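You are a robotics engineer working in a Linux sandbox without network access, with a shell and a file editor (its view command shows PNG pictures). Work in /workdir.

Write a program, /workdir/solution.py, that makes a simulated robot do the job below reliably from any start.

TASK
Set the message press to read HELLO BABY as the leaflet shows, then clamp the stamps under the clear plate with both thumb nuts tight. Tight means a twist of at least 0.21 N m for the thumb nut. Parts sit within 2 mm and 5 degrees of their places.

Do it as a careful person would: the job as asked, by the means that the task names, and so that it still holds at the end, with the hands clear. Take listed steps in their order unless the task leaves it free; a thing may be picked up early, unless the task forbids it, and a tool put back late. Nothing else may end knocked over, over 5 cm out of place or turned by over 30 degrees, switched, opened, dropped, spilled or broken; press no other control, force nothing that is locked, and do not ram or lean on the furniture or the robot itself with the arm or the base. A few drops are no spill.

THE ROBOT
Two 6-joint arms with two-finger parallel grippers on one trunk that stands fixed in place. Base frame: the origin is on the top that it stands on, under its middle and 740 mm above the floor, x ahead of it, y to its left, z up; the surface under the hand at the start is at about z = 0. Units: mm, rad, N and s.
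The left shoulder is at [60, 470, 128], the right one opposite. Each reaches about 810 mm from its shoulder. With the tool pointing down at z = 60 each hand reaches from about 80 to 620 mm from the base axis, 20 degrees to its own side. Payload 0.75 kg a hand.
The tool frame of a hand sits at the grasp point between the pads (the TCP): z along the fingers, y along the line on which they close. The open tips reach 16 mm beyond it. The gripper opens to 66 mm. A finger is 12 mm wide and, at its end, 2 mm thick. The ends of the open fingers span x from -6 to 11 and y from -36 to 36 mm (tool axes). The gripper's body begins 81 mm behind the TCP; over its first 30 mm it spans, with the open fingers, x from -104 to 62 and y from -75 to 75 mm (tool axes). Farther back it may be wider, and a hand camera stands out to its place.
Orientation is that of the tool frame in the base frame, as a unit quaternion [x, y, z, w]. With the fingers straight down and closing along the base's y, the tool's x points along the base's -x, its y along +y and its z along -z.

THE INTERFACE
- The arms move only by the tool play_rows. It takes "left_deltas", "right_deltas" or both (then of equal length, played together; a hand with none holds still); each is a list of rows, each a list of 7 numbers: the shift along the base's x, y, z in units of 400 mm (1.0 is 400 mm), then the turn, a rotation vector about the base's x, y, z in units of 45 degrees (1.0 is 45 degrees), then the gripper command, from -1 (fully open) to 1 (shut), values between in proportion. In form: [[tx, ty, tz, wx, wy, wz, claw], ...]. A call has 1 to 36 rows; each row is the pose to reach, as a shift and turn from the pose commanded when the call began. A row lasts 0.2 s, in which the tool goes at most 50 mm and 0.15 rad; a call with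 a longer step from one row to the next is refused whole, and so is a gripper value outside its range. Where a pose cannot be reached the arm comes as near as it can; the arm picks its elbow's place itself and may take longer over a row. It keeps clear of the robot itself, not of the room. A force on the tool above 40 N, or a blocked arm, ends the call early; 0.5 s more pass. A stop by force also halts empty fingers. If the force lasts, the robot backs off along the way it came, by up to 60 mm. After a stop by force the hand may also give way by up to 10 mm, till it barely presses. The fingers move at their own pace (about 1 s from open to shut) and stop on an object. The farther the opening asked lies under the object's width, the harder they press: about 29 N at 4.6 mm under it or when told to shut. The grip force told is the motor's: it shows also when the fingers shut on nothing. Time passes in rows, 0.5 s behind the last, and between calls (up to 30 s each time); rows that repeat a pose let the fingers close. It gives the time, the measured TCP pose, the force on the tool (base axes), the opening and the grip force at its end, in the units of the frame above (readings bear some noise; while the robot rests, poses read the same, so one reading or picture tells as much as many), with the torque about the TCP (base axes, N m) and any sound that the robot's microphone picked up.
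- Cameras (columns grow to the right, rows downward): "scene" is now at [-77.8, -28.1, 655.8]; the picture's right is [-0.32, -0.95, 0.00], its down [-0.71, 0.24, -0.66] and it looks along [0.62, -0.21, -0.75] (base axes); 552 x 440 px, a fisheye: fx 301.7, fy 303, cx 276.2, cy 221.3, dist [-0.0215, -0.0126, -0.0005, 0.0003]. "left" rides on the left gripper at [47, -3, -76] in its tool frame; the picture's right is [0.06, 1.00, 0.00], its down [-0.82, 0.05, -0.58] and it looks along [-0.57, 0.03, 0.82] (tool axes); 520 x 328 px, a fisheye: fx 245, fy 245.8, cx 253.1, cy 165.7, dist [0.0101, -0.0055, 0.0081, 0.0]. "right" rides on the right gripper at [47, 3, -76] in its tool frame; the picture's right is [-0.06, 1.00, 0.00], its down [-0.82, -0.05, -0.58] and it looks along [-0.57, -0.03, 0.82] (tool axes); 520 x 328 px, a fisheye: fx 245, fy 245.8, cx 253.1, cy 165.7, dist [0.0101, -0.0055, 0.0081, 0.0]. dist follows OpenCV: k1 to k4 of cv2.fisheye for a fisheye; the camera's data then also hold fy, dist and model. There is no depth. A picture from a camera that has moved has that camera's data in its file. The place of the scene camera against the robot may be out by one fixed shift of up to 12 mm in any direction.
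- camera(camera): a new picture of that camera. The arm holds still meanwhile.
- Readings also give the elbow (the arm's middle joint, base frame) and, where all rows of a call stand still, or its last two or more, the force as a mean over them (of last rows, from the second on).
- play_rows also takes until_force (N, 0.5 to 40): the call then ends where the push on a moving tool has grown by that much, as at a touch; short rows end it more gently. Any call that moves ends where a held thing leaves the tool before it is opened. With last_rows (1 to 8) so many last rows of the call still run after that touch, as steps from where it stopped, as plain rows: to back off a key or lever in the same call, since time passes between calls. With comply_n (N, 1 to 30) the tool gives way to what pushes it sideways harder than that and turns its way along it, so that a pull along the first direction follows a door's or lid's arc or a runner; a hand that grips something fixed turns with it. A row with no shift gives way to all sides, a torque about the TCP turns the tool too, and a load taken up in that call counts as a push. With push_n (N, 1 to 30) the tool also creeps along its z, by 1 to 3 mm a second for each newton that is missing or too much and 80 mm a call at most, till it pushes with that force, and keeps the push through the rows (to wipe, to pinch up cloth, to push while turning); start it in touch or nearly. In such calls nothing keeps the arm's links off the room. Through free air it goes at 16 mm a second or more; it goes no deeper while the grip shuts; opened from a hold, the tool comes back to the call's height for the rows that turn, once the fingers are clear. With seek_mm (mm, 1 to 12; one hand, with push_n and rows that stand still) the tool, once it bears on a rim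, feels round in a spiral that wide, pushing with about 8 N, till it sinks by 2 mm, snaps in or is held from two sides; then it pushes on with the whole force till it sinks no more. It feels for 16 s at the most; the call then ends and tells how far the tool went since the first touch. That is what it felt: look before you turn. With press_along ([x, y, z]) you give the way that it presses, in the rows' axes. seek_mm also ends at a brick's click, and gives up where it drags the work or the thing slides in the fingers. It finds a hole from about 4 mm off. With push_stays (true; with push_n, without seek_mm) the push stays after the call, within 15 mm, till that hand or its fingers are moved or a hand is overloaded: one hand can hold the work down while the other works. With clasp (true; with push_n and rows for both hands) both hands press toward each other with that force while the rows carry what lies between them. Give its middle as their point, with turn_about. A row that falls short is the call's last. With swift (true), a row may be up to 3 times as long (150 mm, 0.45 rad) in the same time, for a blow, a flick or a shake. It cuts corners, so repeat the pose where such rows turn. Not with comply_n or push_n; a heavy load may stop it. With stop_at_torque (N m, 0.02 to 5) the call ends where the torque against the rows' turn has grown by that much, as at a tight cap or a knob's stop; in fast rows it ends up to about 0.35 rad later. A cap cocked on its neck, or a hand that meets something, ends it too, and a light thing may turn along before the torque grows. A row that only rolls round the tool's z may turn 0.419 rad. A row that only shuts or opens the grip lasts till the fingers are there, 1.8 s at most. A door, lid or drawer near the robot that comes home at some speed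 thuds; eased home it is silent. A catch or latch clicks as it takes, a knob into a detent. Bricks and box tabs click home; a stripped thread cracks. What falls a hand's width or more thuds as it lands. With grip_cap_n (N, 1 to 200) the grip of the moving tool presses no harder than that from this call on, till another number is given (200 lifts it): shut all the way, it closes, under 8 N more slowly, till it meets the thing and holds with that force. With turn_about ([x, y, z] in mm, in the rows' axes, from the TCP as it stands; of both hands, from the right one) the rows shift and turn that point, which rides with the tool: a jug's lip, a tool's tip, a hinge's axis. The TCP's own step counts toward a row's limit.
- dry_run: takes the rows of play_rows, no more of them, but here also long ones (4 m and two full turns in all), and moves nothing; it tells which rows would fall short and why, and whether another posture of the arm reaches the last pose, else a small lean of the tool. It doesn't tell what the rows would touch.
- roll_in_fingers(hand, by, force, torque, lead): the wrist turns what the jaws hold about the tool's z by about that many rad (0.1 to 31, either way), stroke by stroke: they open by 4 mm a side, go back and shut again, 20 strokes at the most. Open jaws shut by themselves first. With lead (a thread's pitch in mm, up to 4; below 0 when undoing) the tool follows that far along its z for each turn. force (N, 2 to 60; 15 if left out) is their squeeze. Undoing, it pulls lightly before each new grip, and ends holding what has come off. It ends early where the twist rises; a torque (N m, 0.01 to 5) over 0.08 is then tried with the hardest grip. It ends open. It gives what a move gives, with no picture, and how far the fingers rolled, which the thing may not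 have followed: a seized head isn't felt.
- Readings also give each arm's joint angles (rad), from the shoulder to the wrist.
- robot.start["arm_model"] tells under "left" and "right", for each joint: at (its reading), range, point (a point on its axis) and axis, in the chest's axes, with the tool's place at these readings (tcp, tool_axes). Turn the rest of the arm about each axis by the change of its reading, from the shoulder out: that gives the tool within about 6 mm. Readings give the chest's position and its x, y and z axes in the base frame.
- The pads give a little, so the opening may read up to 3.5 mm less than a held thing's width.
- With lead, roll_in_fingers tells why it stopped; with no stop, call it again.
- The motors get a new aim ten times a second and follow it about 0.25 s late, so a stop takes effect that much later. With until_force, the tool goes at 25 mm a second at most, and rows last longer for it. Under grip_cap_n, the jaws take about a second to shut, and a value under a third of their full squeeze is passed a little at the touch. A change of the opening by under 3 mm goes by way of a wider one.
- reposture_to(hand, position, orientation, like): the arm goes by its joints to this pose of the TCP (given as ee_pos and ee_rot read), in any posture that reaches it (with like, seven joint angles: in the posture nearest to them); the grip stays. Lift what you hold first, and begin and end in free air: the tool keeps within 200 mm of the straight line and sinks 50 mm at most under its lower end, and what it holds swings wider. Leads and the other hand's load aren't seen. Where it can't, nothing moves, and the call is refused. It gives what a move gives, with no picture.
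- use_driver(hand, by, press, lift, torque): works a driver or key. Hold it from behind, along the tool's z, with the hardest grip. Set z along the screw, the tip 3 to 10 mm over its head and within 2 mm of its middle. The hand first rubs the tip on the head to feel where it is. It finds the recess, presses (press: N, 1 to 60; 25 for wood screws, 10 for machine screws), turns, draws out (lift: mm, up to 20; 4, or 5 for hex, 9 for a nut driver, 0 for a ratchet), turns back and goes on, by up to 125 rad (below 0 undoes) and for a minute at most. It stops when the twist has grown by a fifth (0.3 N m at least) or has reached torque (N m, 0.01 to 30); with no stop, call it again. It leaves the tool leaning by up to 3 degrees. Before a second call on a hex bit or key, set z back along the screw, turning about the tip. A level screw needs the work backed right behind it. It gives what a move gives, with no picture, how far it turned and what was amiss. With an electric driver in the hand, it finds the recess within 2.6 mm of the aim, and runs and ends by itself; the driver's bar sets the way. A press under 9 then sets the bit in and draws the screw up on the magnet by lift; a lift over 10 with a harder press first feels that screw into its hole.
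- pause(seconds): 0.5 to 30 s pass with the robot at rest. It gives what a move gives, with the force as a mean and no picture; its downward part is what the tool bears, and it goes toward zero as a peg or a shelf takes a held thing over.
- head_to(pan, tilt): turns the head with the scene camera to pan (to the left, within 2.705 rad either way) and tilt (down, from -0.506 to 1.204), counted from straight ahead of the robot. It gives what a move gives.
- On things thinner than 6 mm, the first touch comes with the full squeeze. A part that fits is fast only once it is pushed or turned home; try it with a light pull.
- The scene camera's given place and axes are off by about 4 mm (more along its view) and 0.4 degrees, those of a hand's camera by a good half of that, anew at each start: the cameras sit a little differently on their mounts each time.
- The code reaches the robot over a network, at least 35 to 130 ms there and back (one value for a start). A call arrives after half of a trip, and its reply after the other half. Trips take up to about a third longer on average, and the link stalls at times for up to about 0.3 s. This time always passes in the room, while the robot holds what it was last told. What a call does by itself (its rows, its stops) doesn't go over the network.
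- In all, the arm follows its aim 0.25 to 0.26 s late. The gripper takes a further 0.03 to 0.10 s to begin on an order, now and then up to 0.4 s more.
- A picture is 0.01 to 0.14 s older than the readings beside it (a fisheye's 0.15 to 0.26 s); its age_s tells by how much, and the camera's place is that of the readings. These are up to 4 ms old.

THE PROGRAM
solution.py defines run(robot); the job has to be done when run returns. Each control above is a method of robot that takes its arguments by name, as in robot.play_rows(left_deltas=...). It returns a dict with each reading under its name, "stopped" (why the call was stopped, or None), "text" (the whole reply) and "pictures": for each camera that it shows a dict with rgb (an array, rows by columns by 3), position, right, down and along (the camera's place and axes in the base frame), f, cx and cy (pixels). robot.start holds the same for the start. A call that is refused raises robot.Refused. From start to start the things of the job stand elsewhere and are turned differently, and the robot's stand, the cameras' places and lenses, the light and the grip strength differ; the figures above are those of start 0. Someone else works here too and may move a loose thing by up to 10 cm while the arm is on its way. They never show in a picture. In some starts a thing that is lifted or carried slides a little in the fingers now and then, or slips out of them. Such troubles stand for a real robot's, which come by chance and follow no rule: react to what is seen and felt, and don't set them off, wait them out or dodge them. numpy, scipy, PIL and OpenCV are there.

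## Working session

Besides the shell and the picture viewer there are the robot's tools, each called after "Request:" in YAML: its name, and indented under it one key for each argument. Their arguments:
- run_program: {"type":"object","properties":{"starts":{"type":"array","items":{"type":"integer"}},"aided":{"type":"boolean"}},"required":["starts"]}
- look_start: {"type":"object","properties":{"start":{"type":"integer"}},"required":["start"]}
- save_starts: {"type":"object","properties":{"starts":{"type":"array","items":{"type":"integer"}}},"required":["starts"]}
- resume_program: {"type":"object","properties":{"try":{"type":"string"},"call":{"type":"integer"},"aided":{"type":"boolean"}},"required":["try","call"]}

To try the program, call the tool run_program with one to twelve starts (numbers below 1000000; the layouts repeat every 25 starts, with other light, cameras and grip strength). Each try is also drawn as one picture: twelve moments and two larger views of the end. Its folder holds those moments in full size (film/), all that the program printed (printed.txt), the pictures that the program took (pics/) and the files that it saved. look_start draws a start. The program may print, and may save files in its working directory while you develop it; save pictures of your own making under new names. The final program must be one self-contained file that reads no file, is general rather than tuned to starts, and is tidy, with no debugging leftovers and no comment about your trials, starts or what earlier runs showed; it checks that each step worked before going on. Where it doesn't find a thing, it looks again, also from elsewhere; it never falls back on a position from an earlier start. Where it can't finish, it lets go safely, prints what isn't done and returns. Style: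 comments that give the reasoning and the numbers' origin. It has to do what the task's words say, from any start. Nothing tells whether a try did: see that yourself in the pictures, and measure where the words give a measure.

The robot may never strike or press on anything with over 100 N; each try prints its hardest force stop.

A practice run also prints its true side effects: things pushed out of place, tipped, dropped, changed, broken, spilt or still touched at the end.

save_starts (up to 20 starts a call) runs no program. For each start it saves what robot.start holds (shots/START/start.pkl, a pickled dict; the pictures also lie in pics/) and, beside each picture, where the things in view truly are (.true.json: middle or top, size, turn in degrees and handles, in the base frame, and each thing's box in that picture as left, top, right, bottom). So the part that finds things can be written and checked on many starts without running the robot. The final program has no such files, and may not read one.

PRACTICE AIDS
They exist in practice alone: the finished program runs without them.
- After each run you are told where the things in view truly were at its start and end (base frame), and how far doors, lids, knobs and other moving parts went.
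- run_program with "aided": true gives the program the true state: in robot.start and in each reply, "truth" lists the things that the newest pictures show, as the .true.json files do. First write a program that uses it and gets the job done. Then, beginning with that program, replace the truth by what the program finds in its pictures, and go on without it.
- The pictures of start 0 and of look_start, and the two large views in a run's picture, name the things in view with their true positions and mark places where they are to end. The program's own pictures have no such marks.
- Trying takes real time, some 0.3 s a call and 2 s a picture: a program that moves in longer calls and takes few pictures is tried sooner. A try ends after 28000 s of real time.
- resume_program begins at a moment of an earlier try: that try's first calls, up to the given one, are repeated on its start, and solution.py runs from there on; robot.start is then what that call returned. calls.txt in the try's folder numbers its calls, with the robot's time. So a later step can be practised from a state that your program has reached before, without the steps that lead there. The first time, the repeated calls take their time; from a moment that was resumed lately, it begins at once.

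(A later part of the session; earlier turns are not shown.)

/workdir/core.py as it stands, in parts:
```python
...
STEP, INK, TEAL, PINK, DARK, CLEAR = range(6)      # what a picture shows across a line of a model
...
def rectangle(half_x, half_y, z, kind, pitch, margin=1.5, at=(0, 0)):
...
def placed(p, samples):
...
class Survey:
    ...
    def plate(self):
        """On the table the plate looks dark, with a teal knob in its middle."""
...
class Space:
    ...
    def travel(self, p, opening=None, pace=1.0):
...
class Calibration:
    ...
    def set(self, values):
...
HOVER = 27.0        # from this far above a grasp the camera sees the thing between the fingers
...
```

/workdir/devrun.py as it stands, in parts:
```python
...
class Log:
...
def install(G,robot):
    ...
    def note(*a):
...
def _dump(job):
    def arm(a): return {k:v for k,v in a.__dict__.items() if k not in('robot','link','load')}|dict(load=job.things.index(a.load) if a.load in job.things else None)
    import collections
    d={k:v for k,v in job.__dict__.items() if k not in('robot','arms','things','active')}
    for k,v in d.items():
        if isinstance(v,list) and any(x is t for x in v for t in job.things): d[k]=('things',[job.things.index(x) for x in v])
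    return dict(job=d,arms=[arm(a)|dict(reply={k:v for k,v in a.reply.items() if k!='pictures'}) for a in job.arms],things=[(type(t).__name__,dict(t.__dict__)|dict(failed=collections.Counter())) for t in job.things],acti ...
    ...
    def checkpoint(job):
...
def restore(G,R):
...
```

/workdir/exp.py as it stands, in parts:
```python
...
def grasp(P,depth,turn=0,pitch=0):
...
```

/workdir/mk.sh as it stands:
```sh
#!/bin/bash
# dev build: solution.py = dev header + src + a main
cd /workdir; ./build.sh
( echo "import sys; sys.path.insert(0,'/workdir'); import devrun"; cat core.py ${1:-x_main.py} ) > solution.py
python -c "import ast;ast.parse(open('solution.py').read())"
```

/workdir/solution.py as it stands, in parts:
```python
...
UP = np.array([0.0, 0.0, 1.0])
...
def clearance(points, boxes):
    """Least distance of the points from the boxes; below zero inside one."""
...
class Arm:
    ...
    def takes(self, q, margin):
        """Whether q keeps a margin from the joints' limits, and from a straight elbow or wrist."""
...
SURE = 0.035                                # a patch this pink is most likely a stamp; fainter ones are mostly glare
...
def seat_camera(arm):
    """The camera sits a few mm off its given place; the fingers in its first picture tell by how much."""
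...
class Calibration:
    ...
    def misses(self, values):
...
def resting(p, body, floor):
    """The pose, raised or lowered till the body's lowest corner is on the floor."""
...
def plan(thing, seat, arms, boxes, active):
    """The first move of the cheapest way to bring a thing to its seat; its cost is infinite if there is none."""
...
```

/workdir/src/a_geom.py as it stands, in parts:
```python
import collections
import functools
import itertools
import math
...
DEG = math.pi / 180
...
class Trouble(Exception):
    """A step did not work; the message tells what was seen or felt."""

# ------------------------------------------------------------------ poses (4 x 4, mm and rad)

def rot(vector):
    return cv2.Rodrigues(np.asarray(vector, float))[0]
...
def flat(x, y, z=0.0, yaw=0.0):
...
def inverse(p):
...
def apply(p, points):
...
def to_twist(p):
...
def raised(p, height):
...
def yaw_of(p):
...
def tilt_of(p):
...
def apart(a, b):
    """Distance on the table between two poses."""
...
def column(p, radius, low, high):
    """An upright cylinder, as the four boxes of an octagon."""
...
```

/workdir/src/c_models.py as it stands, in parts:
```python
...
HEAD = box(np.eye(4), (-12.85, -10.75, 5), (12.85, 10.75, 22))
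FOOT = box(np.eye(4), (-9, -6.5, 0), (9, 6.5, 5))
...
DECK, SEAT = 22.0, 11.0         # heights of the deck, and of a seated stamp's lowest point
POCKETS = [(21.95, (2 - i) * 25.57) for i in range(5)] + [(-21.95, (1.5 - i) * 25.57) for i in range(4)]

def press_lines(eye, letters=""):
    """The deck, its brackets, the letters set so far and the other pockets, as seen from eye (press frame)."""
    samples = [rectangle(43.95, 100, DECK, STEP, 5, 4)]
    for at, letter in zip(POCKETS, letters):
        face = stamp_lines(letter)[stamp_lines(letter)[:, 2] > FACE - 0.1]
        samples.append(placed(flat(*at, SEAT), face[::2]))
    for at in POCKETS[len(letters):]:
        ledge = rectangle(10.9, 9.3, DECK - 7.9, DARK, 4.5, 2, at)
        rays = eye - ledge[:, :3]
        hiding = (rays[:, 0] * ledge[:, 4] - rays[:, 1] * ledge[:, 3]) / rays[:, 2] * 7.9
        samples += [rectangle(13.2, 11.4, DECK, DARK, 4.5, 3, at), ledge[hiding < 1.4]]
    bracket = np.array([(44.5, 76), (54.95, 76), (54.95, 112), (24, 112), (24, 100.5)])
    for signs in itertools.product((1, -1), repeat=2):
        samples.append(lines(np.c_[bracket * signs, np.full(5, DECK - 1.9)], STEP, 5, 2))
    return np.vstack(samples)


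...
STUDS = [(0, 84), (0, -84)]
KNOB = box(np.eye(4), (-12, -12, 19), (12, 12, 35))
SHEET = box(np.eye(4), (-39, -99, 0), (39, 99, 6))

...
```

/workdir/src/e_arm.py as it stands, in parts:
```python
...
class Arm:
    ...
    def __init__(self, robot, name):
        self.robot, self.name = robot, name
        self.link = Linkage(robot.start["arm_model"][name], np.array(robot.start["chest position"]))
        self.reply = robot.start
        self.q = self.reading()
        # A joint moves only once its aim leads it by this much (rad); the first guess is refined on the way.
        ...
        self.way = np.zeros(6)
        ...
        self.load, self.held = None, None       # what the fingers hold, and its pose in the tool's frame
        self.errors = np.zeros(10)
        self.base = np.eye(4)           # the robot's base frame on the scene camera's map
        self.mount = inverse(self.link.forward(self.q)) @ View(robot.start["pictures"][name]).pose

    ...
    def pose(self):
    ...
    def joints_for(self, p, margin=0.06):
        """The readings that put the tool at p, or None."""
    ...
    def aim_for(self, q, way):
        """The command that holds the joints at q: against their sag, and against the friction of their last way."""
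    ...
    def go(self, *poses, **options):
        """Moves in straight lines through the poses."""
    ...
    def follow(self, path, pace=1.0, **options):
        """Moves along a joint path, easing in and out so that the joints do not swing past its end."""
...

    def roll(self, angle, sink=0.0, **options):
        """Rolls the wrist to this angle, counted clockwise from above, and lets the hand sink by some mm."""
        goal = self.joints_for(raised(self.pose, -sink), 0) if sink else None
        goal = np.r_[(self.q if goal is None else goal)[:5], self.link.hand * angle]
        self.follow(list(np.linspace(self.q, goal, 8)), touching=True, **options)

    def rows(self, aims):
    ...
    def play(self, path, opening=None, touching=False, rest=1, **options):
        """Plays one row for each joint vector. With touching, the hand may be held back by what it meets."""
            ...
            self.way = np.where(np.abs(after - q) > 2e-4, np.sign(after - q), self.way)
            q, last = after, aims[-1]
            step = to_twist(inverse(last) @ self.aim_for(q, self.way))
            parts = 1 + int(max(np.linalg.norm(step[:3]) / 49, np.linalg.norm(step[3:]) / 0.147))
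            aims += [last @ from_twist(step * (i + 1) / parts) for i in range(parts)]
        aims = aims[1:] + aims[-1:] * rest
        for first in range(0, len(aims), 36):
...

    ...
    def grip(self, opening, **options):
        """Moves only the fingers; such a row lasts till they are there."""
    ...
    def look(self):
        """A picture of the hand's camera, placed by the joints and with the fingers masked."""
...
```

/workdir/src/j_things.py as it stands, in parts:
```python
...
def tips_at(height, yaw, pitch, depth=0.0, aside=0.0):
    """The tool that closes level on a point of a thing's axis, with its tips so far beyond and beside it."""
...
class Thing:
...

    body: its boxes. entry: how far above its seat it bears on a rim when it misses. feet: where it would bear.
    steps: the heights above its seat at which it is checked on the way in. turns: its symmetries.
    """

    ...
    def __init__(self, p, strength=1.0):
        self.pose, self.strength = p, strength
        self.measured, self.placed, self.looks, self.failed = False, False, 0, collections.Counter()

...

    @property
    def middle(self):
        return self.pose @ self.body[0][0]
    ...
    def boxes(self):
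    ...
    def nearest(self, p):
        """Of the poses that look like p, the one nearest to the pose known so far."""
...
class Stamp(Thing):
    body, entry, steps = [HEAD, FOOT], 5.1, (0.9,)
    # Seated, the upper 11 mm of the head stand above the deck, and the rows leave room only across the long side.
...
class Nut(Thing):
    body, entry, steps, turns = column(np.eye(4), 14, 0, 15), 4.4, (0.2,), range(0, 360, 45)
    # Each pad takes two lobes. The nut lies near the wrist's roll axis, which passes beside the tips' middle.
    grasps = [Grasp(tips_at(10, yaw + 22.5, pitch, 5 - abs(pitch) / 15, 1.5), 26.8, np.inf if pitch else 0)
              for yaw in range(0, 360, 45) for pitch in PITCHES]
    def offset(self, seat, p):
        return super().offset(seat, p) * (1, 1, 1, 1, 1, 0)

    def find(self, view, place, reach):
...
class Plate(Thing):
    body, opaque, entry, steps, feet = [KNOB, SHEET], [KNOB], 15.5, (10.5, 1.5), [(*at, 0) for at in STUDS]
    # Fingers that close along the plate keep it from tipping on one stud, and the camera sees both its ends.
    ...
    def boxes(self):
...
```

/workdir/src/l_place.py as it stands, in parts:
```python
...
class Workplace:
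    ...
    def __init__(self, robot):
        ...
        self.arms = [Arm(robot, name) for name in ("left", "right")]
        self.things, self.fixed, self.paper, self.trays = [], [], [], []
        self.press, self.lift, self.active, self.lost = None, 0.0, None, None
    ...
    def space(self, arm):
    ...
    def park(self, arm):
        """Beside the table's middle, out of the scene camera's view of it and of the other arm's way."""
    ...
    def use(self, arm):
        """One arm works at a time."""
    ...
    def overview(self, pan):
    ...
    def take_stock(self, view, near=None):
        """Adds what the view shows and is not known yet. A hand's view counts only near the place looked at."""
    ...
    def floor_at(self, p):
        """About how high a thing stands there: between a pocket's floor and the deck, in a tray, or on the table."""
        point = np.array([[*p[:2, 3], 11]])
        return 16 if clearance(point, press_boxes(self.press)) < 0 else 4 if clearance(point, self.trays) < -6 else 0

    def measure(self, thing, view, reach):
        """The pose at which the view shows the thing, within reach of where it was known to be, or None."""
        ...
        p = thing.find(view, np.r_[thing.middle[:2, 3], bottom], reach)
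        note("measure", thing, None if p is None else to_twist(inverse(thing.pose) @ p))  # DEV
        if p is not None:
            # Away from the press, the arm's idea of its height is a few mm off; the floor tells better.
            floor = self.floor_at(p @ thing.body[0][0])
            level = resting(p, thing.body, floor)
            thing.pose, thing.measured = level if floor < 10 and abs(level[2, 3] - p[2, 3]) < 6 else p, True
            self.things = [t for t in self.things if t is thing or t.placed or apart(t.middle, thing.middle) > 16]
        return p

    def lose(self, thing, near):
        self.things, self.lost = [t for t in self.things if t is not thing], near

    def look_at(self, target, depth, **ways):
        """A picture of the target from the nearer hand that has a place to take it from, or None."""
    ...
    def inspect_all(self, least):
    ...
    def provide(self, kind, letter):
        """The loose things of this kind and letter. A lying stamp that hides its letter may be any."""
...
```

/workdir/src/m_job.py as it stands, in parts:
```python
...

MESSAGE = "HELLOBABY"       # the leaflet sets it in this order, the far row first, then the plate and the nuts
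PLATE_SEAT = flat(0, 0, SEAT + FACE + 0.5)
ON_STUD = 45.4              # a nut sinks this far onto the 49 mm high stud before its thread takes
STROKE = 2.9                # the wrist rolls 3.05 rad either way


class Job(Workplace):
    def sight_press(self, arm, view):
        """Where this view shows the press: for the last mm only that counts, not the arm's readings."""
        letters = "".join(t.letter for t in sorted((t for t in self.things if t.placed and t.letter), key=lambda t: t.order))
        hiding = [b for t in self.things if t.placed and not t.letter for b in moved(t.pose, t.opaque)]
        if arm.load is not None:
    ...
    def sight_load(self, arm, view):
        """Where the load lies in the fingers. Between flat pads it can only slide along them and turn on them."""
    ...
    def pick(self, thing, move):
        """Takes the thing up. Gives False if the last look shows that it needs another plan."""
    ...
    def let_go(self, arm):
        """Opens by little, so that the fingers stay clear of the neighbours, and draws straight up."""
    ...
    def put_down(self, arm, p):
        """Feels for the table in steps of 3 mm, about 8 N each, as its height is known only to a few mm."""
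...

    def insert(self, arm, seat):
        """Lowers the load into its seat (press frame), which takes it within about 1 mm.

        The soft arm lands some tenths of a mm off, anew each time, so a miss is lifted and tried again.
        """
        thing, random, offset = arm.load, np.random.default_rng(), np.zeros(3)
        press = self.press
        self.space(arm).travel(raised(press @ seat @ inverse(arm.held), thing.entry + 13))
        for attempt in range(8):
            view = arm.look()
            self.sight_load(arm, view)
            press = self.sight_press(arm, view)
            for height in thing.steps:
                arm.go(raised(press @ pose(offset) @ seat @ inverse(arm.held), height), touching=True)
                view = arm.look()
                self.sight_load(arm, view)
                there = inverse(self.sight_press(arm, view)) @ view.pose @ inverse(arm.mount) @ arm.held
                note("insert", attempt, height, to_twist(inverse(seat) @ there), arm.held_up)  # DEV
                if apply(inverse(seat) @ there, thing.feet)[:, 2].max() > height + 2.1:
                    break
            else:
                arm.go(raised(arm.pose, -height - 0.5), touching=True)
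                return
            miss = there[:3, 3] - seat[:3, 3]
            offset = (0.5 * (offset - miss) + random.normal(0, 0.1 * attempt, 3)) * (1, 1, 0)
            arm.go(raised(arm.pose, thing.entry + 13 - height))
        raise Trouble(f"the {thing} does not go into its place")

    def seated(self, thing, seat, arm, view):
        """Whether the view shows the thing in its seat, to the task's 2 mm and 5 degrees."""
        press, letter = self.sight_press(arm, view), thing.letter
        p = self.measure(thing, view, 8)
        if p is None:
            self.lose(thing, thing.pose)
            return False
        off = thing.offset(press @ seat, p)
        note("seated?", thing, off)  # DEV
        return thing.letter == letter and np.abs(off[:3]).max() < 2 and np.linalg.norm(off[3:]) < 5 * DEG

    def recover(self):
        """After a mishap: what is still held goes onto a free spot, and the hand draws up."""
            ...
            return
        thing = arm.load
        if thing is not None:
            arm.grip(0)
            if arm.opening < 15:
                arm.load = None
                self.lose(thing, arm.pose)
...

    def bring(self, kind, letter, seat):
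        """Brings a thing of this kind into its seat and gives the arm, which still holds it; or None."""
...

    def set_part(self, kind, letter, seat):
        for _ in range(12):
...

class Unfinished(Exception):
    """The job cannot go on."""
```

```bash
cd /workdir; python - <<'E'
def sub(p,a,b,n=1):
    s=open(p).read();assert s.count(a)>=1,(p,a);open(p,'w').write(s.replace(a,b))
sub('src/a_geom.py','''

# ------------------------------------------------------------------ poses''','''

class Unfinished(Exception):
    """The job cannot go on."""


# ------------------------------------------------------------------ poses''')
sub('src/c_models.py','''def press_lines(eye, letters=""):
    """The deck, its brackets, the letters set so far and the other pockets, as seen from eye (press frame)."""
    samples = [rectangle(43.95, 100, DECK, STEP, 5, 4)]
    for at, letter in zip(POCKETS, letters):
''','''def press_lines(eye, letters=()):
    """The deck, its brackets, the (pocket, letter)s set so far and the other pockets, seen from eye (press frame)."""
    samples = [rectangle(43.95, 100, DECK, STEP, 5, 4)]
    for at, letter in letters:
''')
sub('src/c_models.py',"for at in POCKETS[len(letters):]:","for at in sorted(set(POCKETS) - dict(letters).keys()):")
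sub('src/c_models.py',"(39, 99, 6))","(39, 99, 5))")
sub('src/e_arm.py','''    def roll(self, angle, sink=0.0, **options):
        """Rolls the wrist to this angle, counted clockwise from above, and lets the hand sink by some mm."""
        goal = self.joints_for(raised(self.pose, -sink), 0) if sink else None
        goal = np.r_[(self.q if goal is None else goal)[:5], self.link.hand * angle]
        self.follow(list(np.linspace(self.q, goal, 8)), touching=True, **options)
''','''    def roll(self, angle, step, **options):
        """Rolls the wrist alone to this angle, counted clockwise from above, by up to step a row."""
        goal = np.r_[self.q[:5], self.link.hand * angle]
        self.play(np.linspace(self.q, goal, 2 + int(abs(angle - self.rolled) / step))[1:], rest=2, **options)
''')
sub('src/e_arm.py','''            q, last = after, aims[-1]
            step = to_twist(inverse(last) @ self.aim_for(q, self.way))
            parts = 1 + int(max(np.linalg.norm(step[:3]) / 49, np.linalg.norm(step[3:]) / 0.147))
''','''            q, last = after, aims[-1]
            step = to_twist(inverse(last) @ self.aim_for(q, self.way))
            most = 0.147 if np.abs(step[:5]).max() > 1e-6 else 0.415        # a pure roll may be faster
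            parts = 1 + int(max(np.linalg.norm(step[:3]) / 49, np.linalg.norm(step[3:]) / most))
''')
sub('src/j_things.py',"body, entry, steps = [HEAD, FOOT], 5.1, (0.9,)","body, entry = [HEAD, FOOT], 5.1")
sub('src/j_things.py',"body, entry, steps, turns = column(np.eye(4), 14, 0, 15), 4.4, (0.2,), range(0, 360, 45)","body, entry, turns = column(np.eye(4), 14, 0, 15), 4.4, range(0, 360, 45)")
sub('src/j_things.py',"body, opaque, entry, steps, feet = [KNOB, SHEET], [KNOB], 15.5, (10.5, 1.5), [(*at, 0) for at in STUDS]","body, opaque, entry, feet = [KNOB, SHEET], [KNOB], 15.5, [(*at, 0) for at in STUDS]")
sub('src/j_things.py',"    steps: the heights above its seat at which it is checked on the way in. turns: its symmetries.\n","    turns: its symmetries. placed: the place on the press where it has been set, or None.\n")
sub('src/j_things.py',"self.failed = False, False, 0,","self.failed = False, None, 0,")
sub('src/j_things.py',"tips_at(10, yaw + 22.5, pitch, 5 - abs(pitch) / 15, 1.5), 26.8,","tips_at(10, yaw + 22.5, pitch, 6 - abs(pitch) / 12, 0.5), 26.4,")
sub('src/j_things.py',"# Each pad takes two lobes. The nut lies near the wrist's roll axis, which passes beside the tips' middle.","# Each pad takes two lobes, 11 mm apart; it is that wide only from 2 mm behind its tip on.")
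s=open('src/m_job.py').read()
a=s.index("MESSAGE =");b=s.index("class Job(")
s=s[:a]+'''MESSAGE = "HELLOBABY"       # the leaflet sets it in this order, the far row first, then the plate and the nuts
ON_POSTS = 33.5             # the plate's underside, just above the stamps
ON_STUD = 45.4              # a nut sinks this far onto the 49 mm high stud before its thread takes
ON_PLATE = ON_POSTS + 5
STROKE = 2.9                # the wrist rolls 3.05 rad either way
# The twist has to reach 0.21 N m. The wrist's friction varies by 0.05 N m, so the aim lies well above that;
# weak fingers ride over the nut's lobes first, and then three tries with the lesser value have to do.
TIGHT, ENOUGH = 0.38, 0.27


'''+s[b:]
s=s.replace('''letters = "".join(t.letter for t in sorted((t for t in self.things if t.placed and t.letter), key=lambda t: t.order))''','''letters = [(t.placed, t.letter) for t in self.things if t.placed and t.letter]''')
a=s.index("    def insert(");b=s.index("    def recover(")
s=s[:a]+'''    def insert(self, arm, seat):
        """Lowers the load into its seat (press frame), which takes it within about 1 mm.

        The soft arm lands some tenths of a mm off, anew each time, so a miss is lifted and tried again.
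        """
        thing, random, offset = arm.load, np.random.default_rng(), np.zeros(3)
        self.space(arm).travel(raised(self.press @ seat @ inverse(arm.held), thing.entry + 13))
        for attempt in range(8):
            view = arm.look()
            self.sight_load(arm, view)
            goal = self.sight_press(arm, view) @ pose(offset) @ seat @ inverse(arm.held)
            # A mm of command beyond the rim presses with 2.5 N. The arm may stop 3 mm short, hence the second push.
            for height in (thing.entry - 4.2, thing.entry - 7):
                arm.go(raised(goal, height), touching=True)
                view = arm.look()
                self.sight_load(arm, view)
                there = inverse(self.sight_press(arm, view)) @ view.pose @ inverse(arm.mount) @ arm.held
                note("insert", attempt, height, to_twist(inverse(seat) @ there), arm.held_up)  # DEV
                if apply(inverse(seat) @ there, thing.feet)[:, 2].max() < thing.entry - 2.1:
                    return arm.go(raised(goal, min(height, -0.5)), touching=True)
            miss = there[:3, 3] - seat[:3, 3]
            offset = (0.5 * (offset - miss) + random.normal(0, 0.1 * attempt, 3)) * (1, 1, 0)
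            arm.go(raised(goal, thing.entry + 13))
        raise Trouble(f"the {thing} does not go into its place")

    def seated(self, thing, seat, press, view):
        """Whether the view shows the thing in its seat, to the task's 2 mm and 5 degrees."""
        letter, p = thing.letter, self.measure(thing, view, 8)
        if p is None:
            return False
        off = thing.offset(press @ seat, p)
        note("seated?", thing, off)  # DEV
        return thing.letter == letter and np.abs(off[:3]).max() < 2 and np.linalg.norm(off[3:]) < 5 * DEG

    def confirm(self, seats):
        """Checks things in their seats, again from elsewhere where in doubt. What fails counts as loose."""
        arm = self.active
        for turn in (None, 0, 130):
            target = np.mean([thing.middle[:3, 3] for thing in seats], axis=0)
            view = arm.look() if turn is None else self.look_at(target, 90, yaws=[turn + d for d in (0, 50, -50)])
            arm = self.active
            if view is not None:
                press = self.sight_press(arm, view)
                seats = {thing: seat for thing, seat in seats.items() if not self.seated(thing, seat, press, view)}
            if not seats:
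                return True
        for thing in seats:
            thing.placed = None
        return False

'''+s[b:]
a=s.index("    def set_part(")
s=s[:a]+'''    def persist(self, step, tries, failure):
        """Repeats a step till it gives a result, with the hand set free after each mishap."""
        for _ in range(tries):
            checkpoint(self)  # DEV
            try:
                if result := step():
                    return result
            except (Trouble, self.robot.Refused) as trouble:
                print(trouble)
                note("TROUBLE", trouble)  # DEV
                with contextlib.suppress(Trouble, self.robot.Refused):
                    self.recover()
        raise Unfinished(failure)

    def set_part(self, kind, letter, at, height):
        """Gives the thing that sits at this place of the press, after setting it there if need be."""
        def step():
            for thing in self.things:
                if thing.placed == at:
                    return thing
            arm = self.bring(kind, letter, flat(*at, height))
            if arm is None:
                return None
            thing, seat = arm.load, flat(*at, height)
            if kind is Nut:
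                # The thread takes under the light push, before the fingers let go.
                arm.roll(STROKE, 0.25, touching=True, stop_at_torque=0.3)
                seat = raised(seat, -0.8)
            self.let_go(arm)
            thing.placed = at
            return self.confirm({thing: seat}) and thing

        return self.persist(step, 12, f"the {kind.__name__.lower()} {letter or ''} is not in its place")

    def set_message(self):
        stamps = {self.set_part(Stamp, letter, at, SEAT): flat(*at, SEAT) for letter, at in zip(MESSAGE, POCKETS)}
        self.look_at(apply(self.press, (0, 0, DECK)), 90)
        return self.confirm(stamps)

    def wound_back(self, arm, p):
        """Of the eight grasps of a nut at p, the one that leaves the wrist the longest stroke."""
        tools = [p @ grasp.tool for grasp in Nut.grasps if not grasp.drawback]
        reached = [(arm.link.hand * q[5], tool) for tool in tools if (q := arm.joints_for(tool)) is not None]
        if not reached:
            raise Trouble(f"the {arm.name} arm does not reach the nut")
        return min(reached, key=lambda found: found[0])[1]

    def grip_nut(self, arm, nut):
        """Takes the nut on its stud from just above it. Gives how high it still stands over the plate."""
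        view = arm.look()
        press, p = self.sight_press(arm, view), self.measure(nut, view, 8)
        there = None if p is None else inverse(press) @ p
        if there is None or apart(there, flat(*nut.placed)) > 2.5:
            raise Trouble("the nut is not seen on its stud")
        tool = self.wound_back(arm, press @ flat(*there[:3, 3], yaw_of(there)))
        arm.go(raised(tool, 16), tool, touching=True)
        arm.grip(0)
        note("regrip", there[:3, 3], tilt_of(there) / DEG, yaw_of(there) / DEG % 45, arm.opening, arm.rolled, arm.held_up)  # DEV
        if abs(arm.opening - 26) > 3:
            raise Trouble(f"the fingers closed to {arm.opening} mm at the nut")
        return there[2, 3] - ON_PLATE

    def turn_nut(self, arm, gap):
        """One stroke. Gives the greatest twist that the nut has withstood in it.

        The thread advances 1 mm a turn, and the gap may be overrated by 1.5 mm; from there on the wrist goes in steps.
        Once the nut bears, its twist grows by 0.8 N m a radian.
        """
        gripped, most = arm.opening, 0.0
        if gap > 1.6:
            arm.roll(min(arm.rolled + (gap - 1.5) * math.tau, STROKE), 0.25, touching=True, stop_at_torque=0.3)
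            arm.idle.append(arm.twist)
        while arm.rolled < STROKE - 0.05 and most < TIGHT and (most < 0.12 or arm.opening < gripped + 0.9):
            arm.roll(min(arm.rolled + (0.4 if most < 0.12 and gap > -1 else 0.1), STROKE), 0.1, touching=True)
            twist = arm.twist - np.median(arm.idle)
            note("  twist", arm.rolled, arm.twist, twist, arm.opening)  # DEV
            if twist < 0.1 and most < 0.2:
                arm.idle.append(arm.twist)
            most = max(most, twist)
        return most

    def tighten(self, nut):
        arm = min(self.arms, key=lambda a: apart(nut.pose, pose(a.shoulder)))
        self.use(arm)
        self.space(arm).travel(raised(self.wound_back(arm, self.press @ flat(*nut.placed, nut.pose[2, 3])), HOVER), 44)
        twists = []
        for _ in range(16):
            gap = self.grip_nut(arm, nut)
            twists.append(self.turn_nut(arm, -1 if nut.bears else gap))
            nut.bears = twists[-1] > 0.2
            arm.grip(44)
            arm.go(raised(arm.pose, HOVER))
            if nut.bears and gap > 2.5:
                raise Unfinished(f"a nut binds {gap:.1f} mm above the plate")
            if twists[-1] > TIGHT or sum(twist > ENOUGH for twist in twists) >= 3:
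                return max(twists)
            arm.roll(-2.55, 0.4)
        raise Trouble("the nut does not get tight")

    def work(self):
        self.persist(self.prepare, 3, "the table could not be made out")
        self.persist(self.set_message, 3, "the message does not read right")
        self.set_part(Plate, None, (0, 0), ON_POSTS)
        nuts = [self.set_part(Nut, None, at, ON_STUD) for at in STUDS]
        # One nut may ease the other, so each is tried a second time.
        for nut in nuts[::-1] + nuts:
            twist = self.persist(functools.partial(self.tighten, nut), 4, "a nut is not tight")
            print(f"the nut at y = {nut.placed[1]} withstands {twist:.2f} N m")
'''
open('src/m_job.py','w').write(s)
sub('src/a_geom.py',"import collections\n","import collections\nimport contextlib\n")
sub('src/j_things.py',"body, entry, turns = column(np.eye(4), 14, 0, 15), 4.4, range(0, 360, 45)","body, entry, turns, bears = column(np.eye(4), 14, 0, 15), 4.4, range(0, 360, 45), False")
sub('src/e_arm.py',"        self.errors = np.zeros(10)\n","        self.idle = [0.13]                      # twists read while the wrist rolled freely, in N m\n        self.errors = np.zeros(10)\n")
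E
sed -n '/def prepare/,/def find_fix/p' src/l_place.py
```

```text
    def prepare(self):
        for arm in self.arms:
            seat_camera(arm)
            self.park(arm)
        self.find_fixtures()
        for arm in self.arms:
            self.use(arm)
            calibrate(arm, self.press, self.boxes())
        self.inspect_all(SURE)
        # Things may have been moved meanwhile.
        self.take_stock(self.overview(0.0))
        self.inspect_all(SURE)

    def find_fixtures(self):
```

```bash
cd /workdir; python - <<'E'
def sub(p,a,b,n=1):
    s=open(p).read();assert s.count(a)>=1,(p,a);open(p,'w').write(s.replace(a,b))
sub('src/l_place.py','''        for arm in self.arms:
            seat_camera(arm)
            self.park(arm)
''','''        for arm in self.arms:
            self.park(arm)
''')
sub('src/l_place.py','''        self.things, self.fixed, self.paper''','''        for arm in self.arms:
            seat_camera(arm)
        self.things, self.fixed, self.paper''')
sub('src/l_place.py','''        self.take_stock(self.overview(0.0))
        self.inspect_all(SURE)

''','''        self.take_stock(self.overview(0.0))
        self.inspect_all(SURE)
        return True

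''')
sub('src/l_place.py','''        note("measure", thing, None if p is None else to_twist(inverse(thing.pose) @ p))  # DEV
        if p is not None:
            # Away from the press, the arm's idea of its height is a few mm off; the floor tells better.
            floor = self.floor_at(p @ thing.body[0][0])
            level = resting(p, thing.body, floor)
            thing.pose, thing.measured = level if floor < 10 and abs(level[2, 3] - p[2, 3]) < 6 else p, True
            self.things = [t for t in self.things if t is thing or t.placed or apart(t.middle, thing.middle) > 16]
        return p
''','''        note("measure", thing, None if p is None else to_twist(inverse(thing.pose) @ p))  # DEV
        if p is None or any(t is not thing and t.placed and type(t) is type(thing) and
                            np.linalg.norm((t.pose - p)[:3, 3]) < 10 for t in self.things):
            return None
        # Away from the press, the arm's idea of its height is a few mm off; the floor tells better.
        floor = self.floor_at(p @ thing.body[0][0])
        level = resting(p, thing.body, floor)
        thing.pose, thing.measured = level if floor < 10 and abs(level[2, 3] - p[2, 3]) < 6 else p, True
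        self.things = [t for t in self.things if t is thing or t.placed or apart(t.middle, thing.middle) > 16]
        return p
''')
sub('src/l_place.py','''        """About how high a thing stands there: between a pocket's floor and the deck, in a tray, or on the table."""
        point = np.array([[*p[:2, 3], 11]])
''','''        """About how high a thing stands there: on the plate, the deck or a pocket's rim, in a tray, or on the table."""
        point = np.array([[*p[:2, 3], 11]])
        for plate in self.things:
            if isinstance(plate, Plate) and plate.placed and clearance(point + 25 * UP, plate.boxes()) < 2:
                return 40
''')
sub('src/j_things.py','''        return super().offset(seat, p) * (1, 1, 1, 1, 1, 0)
''','''        """On its stud, a nut may be turned anyhow, and lower by any way."""
        off = super().offset(seat, p)
        return np.r_[off[:2], max(off[2], 0), off[3:5], 0]
''')
s=open('src/m_job.py').read()
a=s.index("    def seated(");b=s.index("    def recover(")
s=s[:a]+'''    def seated(self, thing, letter, seat, view):
        """Whether the view shows the thing in its seat, to the task's 2 mm and 5 degrees."""
        thing.pose = thing.nearest(seat)
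        p = self.measure(thing, view, 8)
        read, thing.letter = thing.letter, letter
        off = None if p is None else thing.offset(seat, p)
        note("seated?", thing, read, off)  # DEV
        return p is not None and read == letter and np.abs(off[:3]).max() < 2 and np.linalg.norm(off[3:]) < 5 * DEG

    def confirm(self, things, turns=(None, 0, 130)):
        """Checks placed things from where the hand is, or with it turned so. What fails each time counts as loose."""
        for turn in turns:
            target = np.mean([thing.middle[:3, 3] for thing in things], axis=0)
            view = self.active.look() if turn is None else self.look_at(target, 90, yaws=[turn + d for d in (0, 50, -50)])
            if view is not None:
                press = self.sight_press(self.active, view)
                things = [t for t in things if not self.seated(t, t.letter, press @ t.seat(t.placed), view)]
            if not things:
                return True
        for thing in things:
            thing.placed, thing.measured, thing.looks, self.lost = None, False, 0, thing.pose
        return False

'''+s[b:]
s=s.replace('''        thing = arm.load
        if thing is not None:
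            arm.grip(0)''','''        thing = arm.load
        if thing is not None and thing.placed:
            arm.load = None
        elif thing is not None:
            arm.grip(0)''')
a=s.index("    def bring(");b=s.index("    def persist(")
s=s[:a]+'''    def bring(self, thing, move, at):
        """Carries out a move. Gives whether the thing is now seen in its place."""
        arm = move.arm
        note("MOVE", thing, thing.pose[:3, 3], move.arm.name, move.cost, move.opening, move.final, move.end[:2, 3])  # DEV
        if not self.pick(thing, move):
            return False
        if not move.final:
            self.put_down(arm, move.end)
            return False
        self.insert(arm, inverse(self.press) @ move.end)
        thing.placed = at
        if isinstance(thing, Nut):
            # The thread takes under the light push, before the fingers let go.
            arm.roll(STROKE, 0.25, touching=True, stop_at_torque=0.3)
        self.let_go(arm)
        return self.confirm([thing])

    def advance(self, kind, letter, at):
        """Brings a thing one move nearer to this place of the press. Gives it once it is there."""
        for thing in self.things:
            if thing.placed == at:
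                return thing
        seat, things = self.press @ kind.seat(at), self.provide(kind, letter)
        if not things:
            raise Unfinished(f"no {kind.__name__.lower()} {letter or ''} was found")
        for thing in things:
            # It may have dropped into its place, and a nut there must not be pulled at.
            if thing.letter == letter and np.abs(thing.offset(seat, thing.pose) / (4, 4, 3, 0.1, 0.1, 0.1)).max() < 1:
                thing.placed = at
                if self.confirm([thing], (0, 130)):
                    return thing
        move, thing = min(((plan(t, seat, self.arms, self.boxes(t), self.active), t) for t in things),
                          key=lambda found: found[0].cost)
        if move.cost == np.inf:
            self.lose(thing, thing.pose)
            raise Trouble(f"the fingers find no room at the {thing}")
        try:
            return self.bring(thing, move, at) and thing
        except Trouble:
            thing.failed[move.arm.name, id(move.grasp)] += 1
            raise

'''+s[b:]
a=s.index("    def set_part(");b=s.index("    def wound_back(")
s=s[:a]+'''    def set_part(self, kind, letter, at):
        return self.persist(functools.partial(self.advance, kind, letter, at), 14,
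                            f"the {kind.__name__.lower()} {letter or ''} is not in its place")

    def set_message(self):
        stamps = [self.set_part(Stamp, letter, at) for letter, at in zip(MESSAGE, POCKETS)]
        return self.confirm(stamps, (0, 180, 90))

'''+s[b:]
s=s.replace('''            raise Trouble("the nut is not seen on its stud")
''','''            self.confirm([nut], (0, 130))
            raise Trouble("the nut is not seen on its stud")
''')
a=s.index("    def tighten(")
s=s[:a]+'''    def tighten(self, at):
        """Turns the nut on this stud till it is tight. Gives the twist that it withstands."""
        nut, twists = self.set_part(Nut, None, at), []
        arm = min(self.arms, key=lambda a: apart(nut.pose, pose(a.shoulder)))
        self.use(arm)
        self.space(arm).travel(raised(self.wound_back(arm, self.press @ flat(*at, nut.pose[2, 3])), HOVER), 44)
        for _ in range(16):
            gap = self.grip_nut(arm, nut)
            # Should the stroke be stopped, the next one goes in small steps.
            bore, nut.bears = nut.bears, True
            twists.append(self.turn_nut(arm, -1 if bore else gap))
            nut.bears = twists[-1] > 0.2
            arm.grip(44)
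            arm.go(raised(arm.pose, HOVER))
            if twists[-1] > TIGHT or sum(twist > ENOUGH for twist in twists) >= 3:
                return max(twists)
            arm.roll(-2.55, 0.4)
        raise Trouble("the nut does not get tight")

    def work(self):
        self.persist(self.prepare, 3, "the table could not be made out")
        self.persist(self.set_message, 3, "the message does not read right")
        self.set_part(Plate, None, (0, 0))
        # One nut may ease the other, so each is tried a second time.
        for at in STUDS + STUDS[::-1]:
            twist = self.persist(functools.partial(self.tighten, at), 4, "a nut is not tight")
            print(f"the nut at y = {at[1]} withstands {twist:.2f} N m")

    def leave(self):
        """Lets go of what is still held, and parks the hands."""
        if self.active is not None and self.active.load is not None:
            self.recover()
        self.use(None)
'''
s=s.replace('''ON_POSTS = 33.5             # the plate's underside, just above the stamps
ON_STUD = 45.4              # a nut sinks this far onto the 49 mm high stud before its thread takes
ON_PLATE = ON_POSTS + 5
''','''ON_PLATE = 38.5             # the height of a tight nut's underside
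''')
open('src/m_job.py','w').write(s)
sub('src/j_things.py','''    @property
    def middle(self):''','''    @classmethod
    def seat(cls, at):
        return flat(*at, cls.height)

    @property
    def middle(self):''')
sub('src/j_things.py',"body, entry = [HEAD, FOOT], 5.1","body, height, entry = [HEAD, FOOT], SEAT, 5.1")
sub('src/j_things.py',"    body, entry, turns, bears = column(np.eye(4), 14, 0, 15), 4.4, range(0, 360, 45), False","    # A nut sinks 4.4 mm onto its stud before the thread takes.\n    body, height, entry, turns, bears = column(np.eye(4), 14, 0, 15), 45.4, 4.4, range(0, 360, 45), False")
sub('src/j_things.py',"body, opaque, entry, feet = [KNOB, SHEET], [KNOB], 15.5,","body, opaque, height, entry, feet = [KNOB, SHEET], [KNOB], 33.5, 15.5,")
sub('src/j_things.py',"""    body: its boxes. entry: how far above its seat it bears on a rim when it misses. feet: where it would bear.
    turns: its symmetries. placed: the place on the press where it has been set, or None.""","""    body: its boxes. turns: its symmetries. height: of its seat on the press. entry: how far above that it bears on
    a rim when it misses. feet: where it would bear. placed: the place on the press where it has been set, or None.""")
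E
cat > x_main.py <<'E'


def run(robot):
    R,_,save=devrun.install(globals(),robot);job=None
    try:
        job=devrun.restore(globals(),R)
        if job is None: job=Job(R)
        else: job.prepare=lambda:True
        try:
            job.work();print("DONE")
        except Unfinished as reason:
            print("not done:",reason)
        job.leave()
    finally: save(job)
E
python - <<'E'
s=open('/workdir/devrun.py').read()
s=s.replace("if k not in('robot','arms','things','active')}","if k not in('robot','arms','things','active','prepare')}")
open('/workdir/devrun.py','w').write(s)
E
./mk.sh; python -m pyflakes solution.py 2>/dev/null | grep -v "note\|checkpoint"; sed -n '/def recover/,/def bring/p' src/m_job.py
```

```text
    def recover(self):
        """After a mishap: what is still held goes onto a free spot, and the hand draws up."""
        arm = self.active
        if arm is None:
            return
        thing = arm.load
        if thing is not None and thing.placed:
            arm.load = None
        elif thing is not None:
            arm.grip(0)
            if arm.opening < 15:
                arm.load = None
                self.lose(thing, arm.pose)
        if arm.load is not None:
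            space, grasp = Space(arm, self.boxes(thing)), Grasp(inverse(arm.held), arm.opening, 0)
            boxes = self.boxes(thing) + robot_boxes(self.arms)
            for stance in stances(thing):
                for _, p in free_spots(thing, boxes, stance, lambda spot: 0.004 * apart(spot, arm.pose)):
                    if effort(space, p, grasp)[0] < 20:
                        return self.put_down(arm, p)
        self.let_go(arm)

    def bring(self, thing, move, at):
```

```bash
cd /workdir && ls && wc -l src/*.py solution.py x_main.py devrun.py && cat mk.sh build.sh && cat x_main.py
```

```text
__pycache__
an1.py
an10.py
an11.py
an12.py
an13.py
an14.py
an14_.py
an15.py
an16.py
an17.py
an18.py
an19.py
an2.py
an20.py
an21.py
an22.py
an23.py
an24.py
an25.py
an26.py
an27.py
an28.py
an29.py
an3.py
an30.py
an31.py
an32.py
an33.py
an34.py
an4.py
an5.py
an6.py
an7.py
an8.py
an9.py
ba.pkl
ba.py
ba2.pkl
ba2.py
ba3.py
build.sh
core.py
dev.py
devrun.py
dims.py
em.py
exp.py
exp2.py
fing.py
kin0.py
let.pkl
let.py
lst.py
mk.sh
mont.py
pics
plot.py
resume.txt
runs
shots
solution.py
src
src_ctx4
start0
sv.py
sv2.py
sweep.py
top.py
tplan.py
v
vis0.py
vw.py
x_main.py
x_nut1.py
x_old10.py
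x_old8.py
x_old9.py
zoom.py
   137 src/a_geom.py
   190 src/b_view.py
   155 src/c_models.py
    58 src/d_kin.py
   199 src/e_arm.py
   131 src/f_survey.py
   117 src/g_routes.py
    96 src/h_calibrate.py
   160 src/i_find.py
   121 src/j_things.py
   102 src/k_plan.py
   172 src/l_place.py
   296 src/m_job.py
  1949 solution.py
    14 x_main.py
    52 devrun.py
  3949 total
#!/bin/bash
# dev build: solution.py = dev header + src + a main
cd /workdir; ./build.sh
( echo "import sys; sys.path.insert(0,'/workdir'); import devrun"; cat core.py ${1:-x_main.py} ) > solution.py
python -c "import ast;ast.parse(open('solution.py').read())"
#!/bin/bash
cat $(ls src/*.py | sort) > core.py


def run(robot):
    R,_,save=devrun.install(globals(),robot);job=None
    try:
        job=devrun.restore(globals(),R)
        if job is None: job=Job(R)
        else: job.prepare=lambda:True
        try:
            job.work();print("DONE")
        except Unfinished as reason:
            print("not done:",reason)
        job.leave()
    finally: save(job)
```

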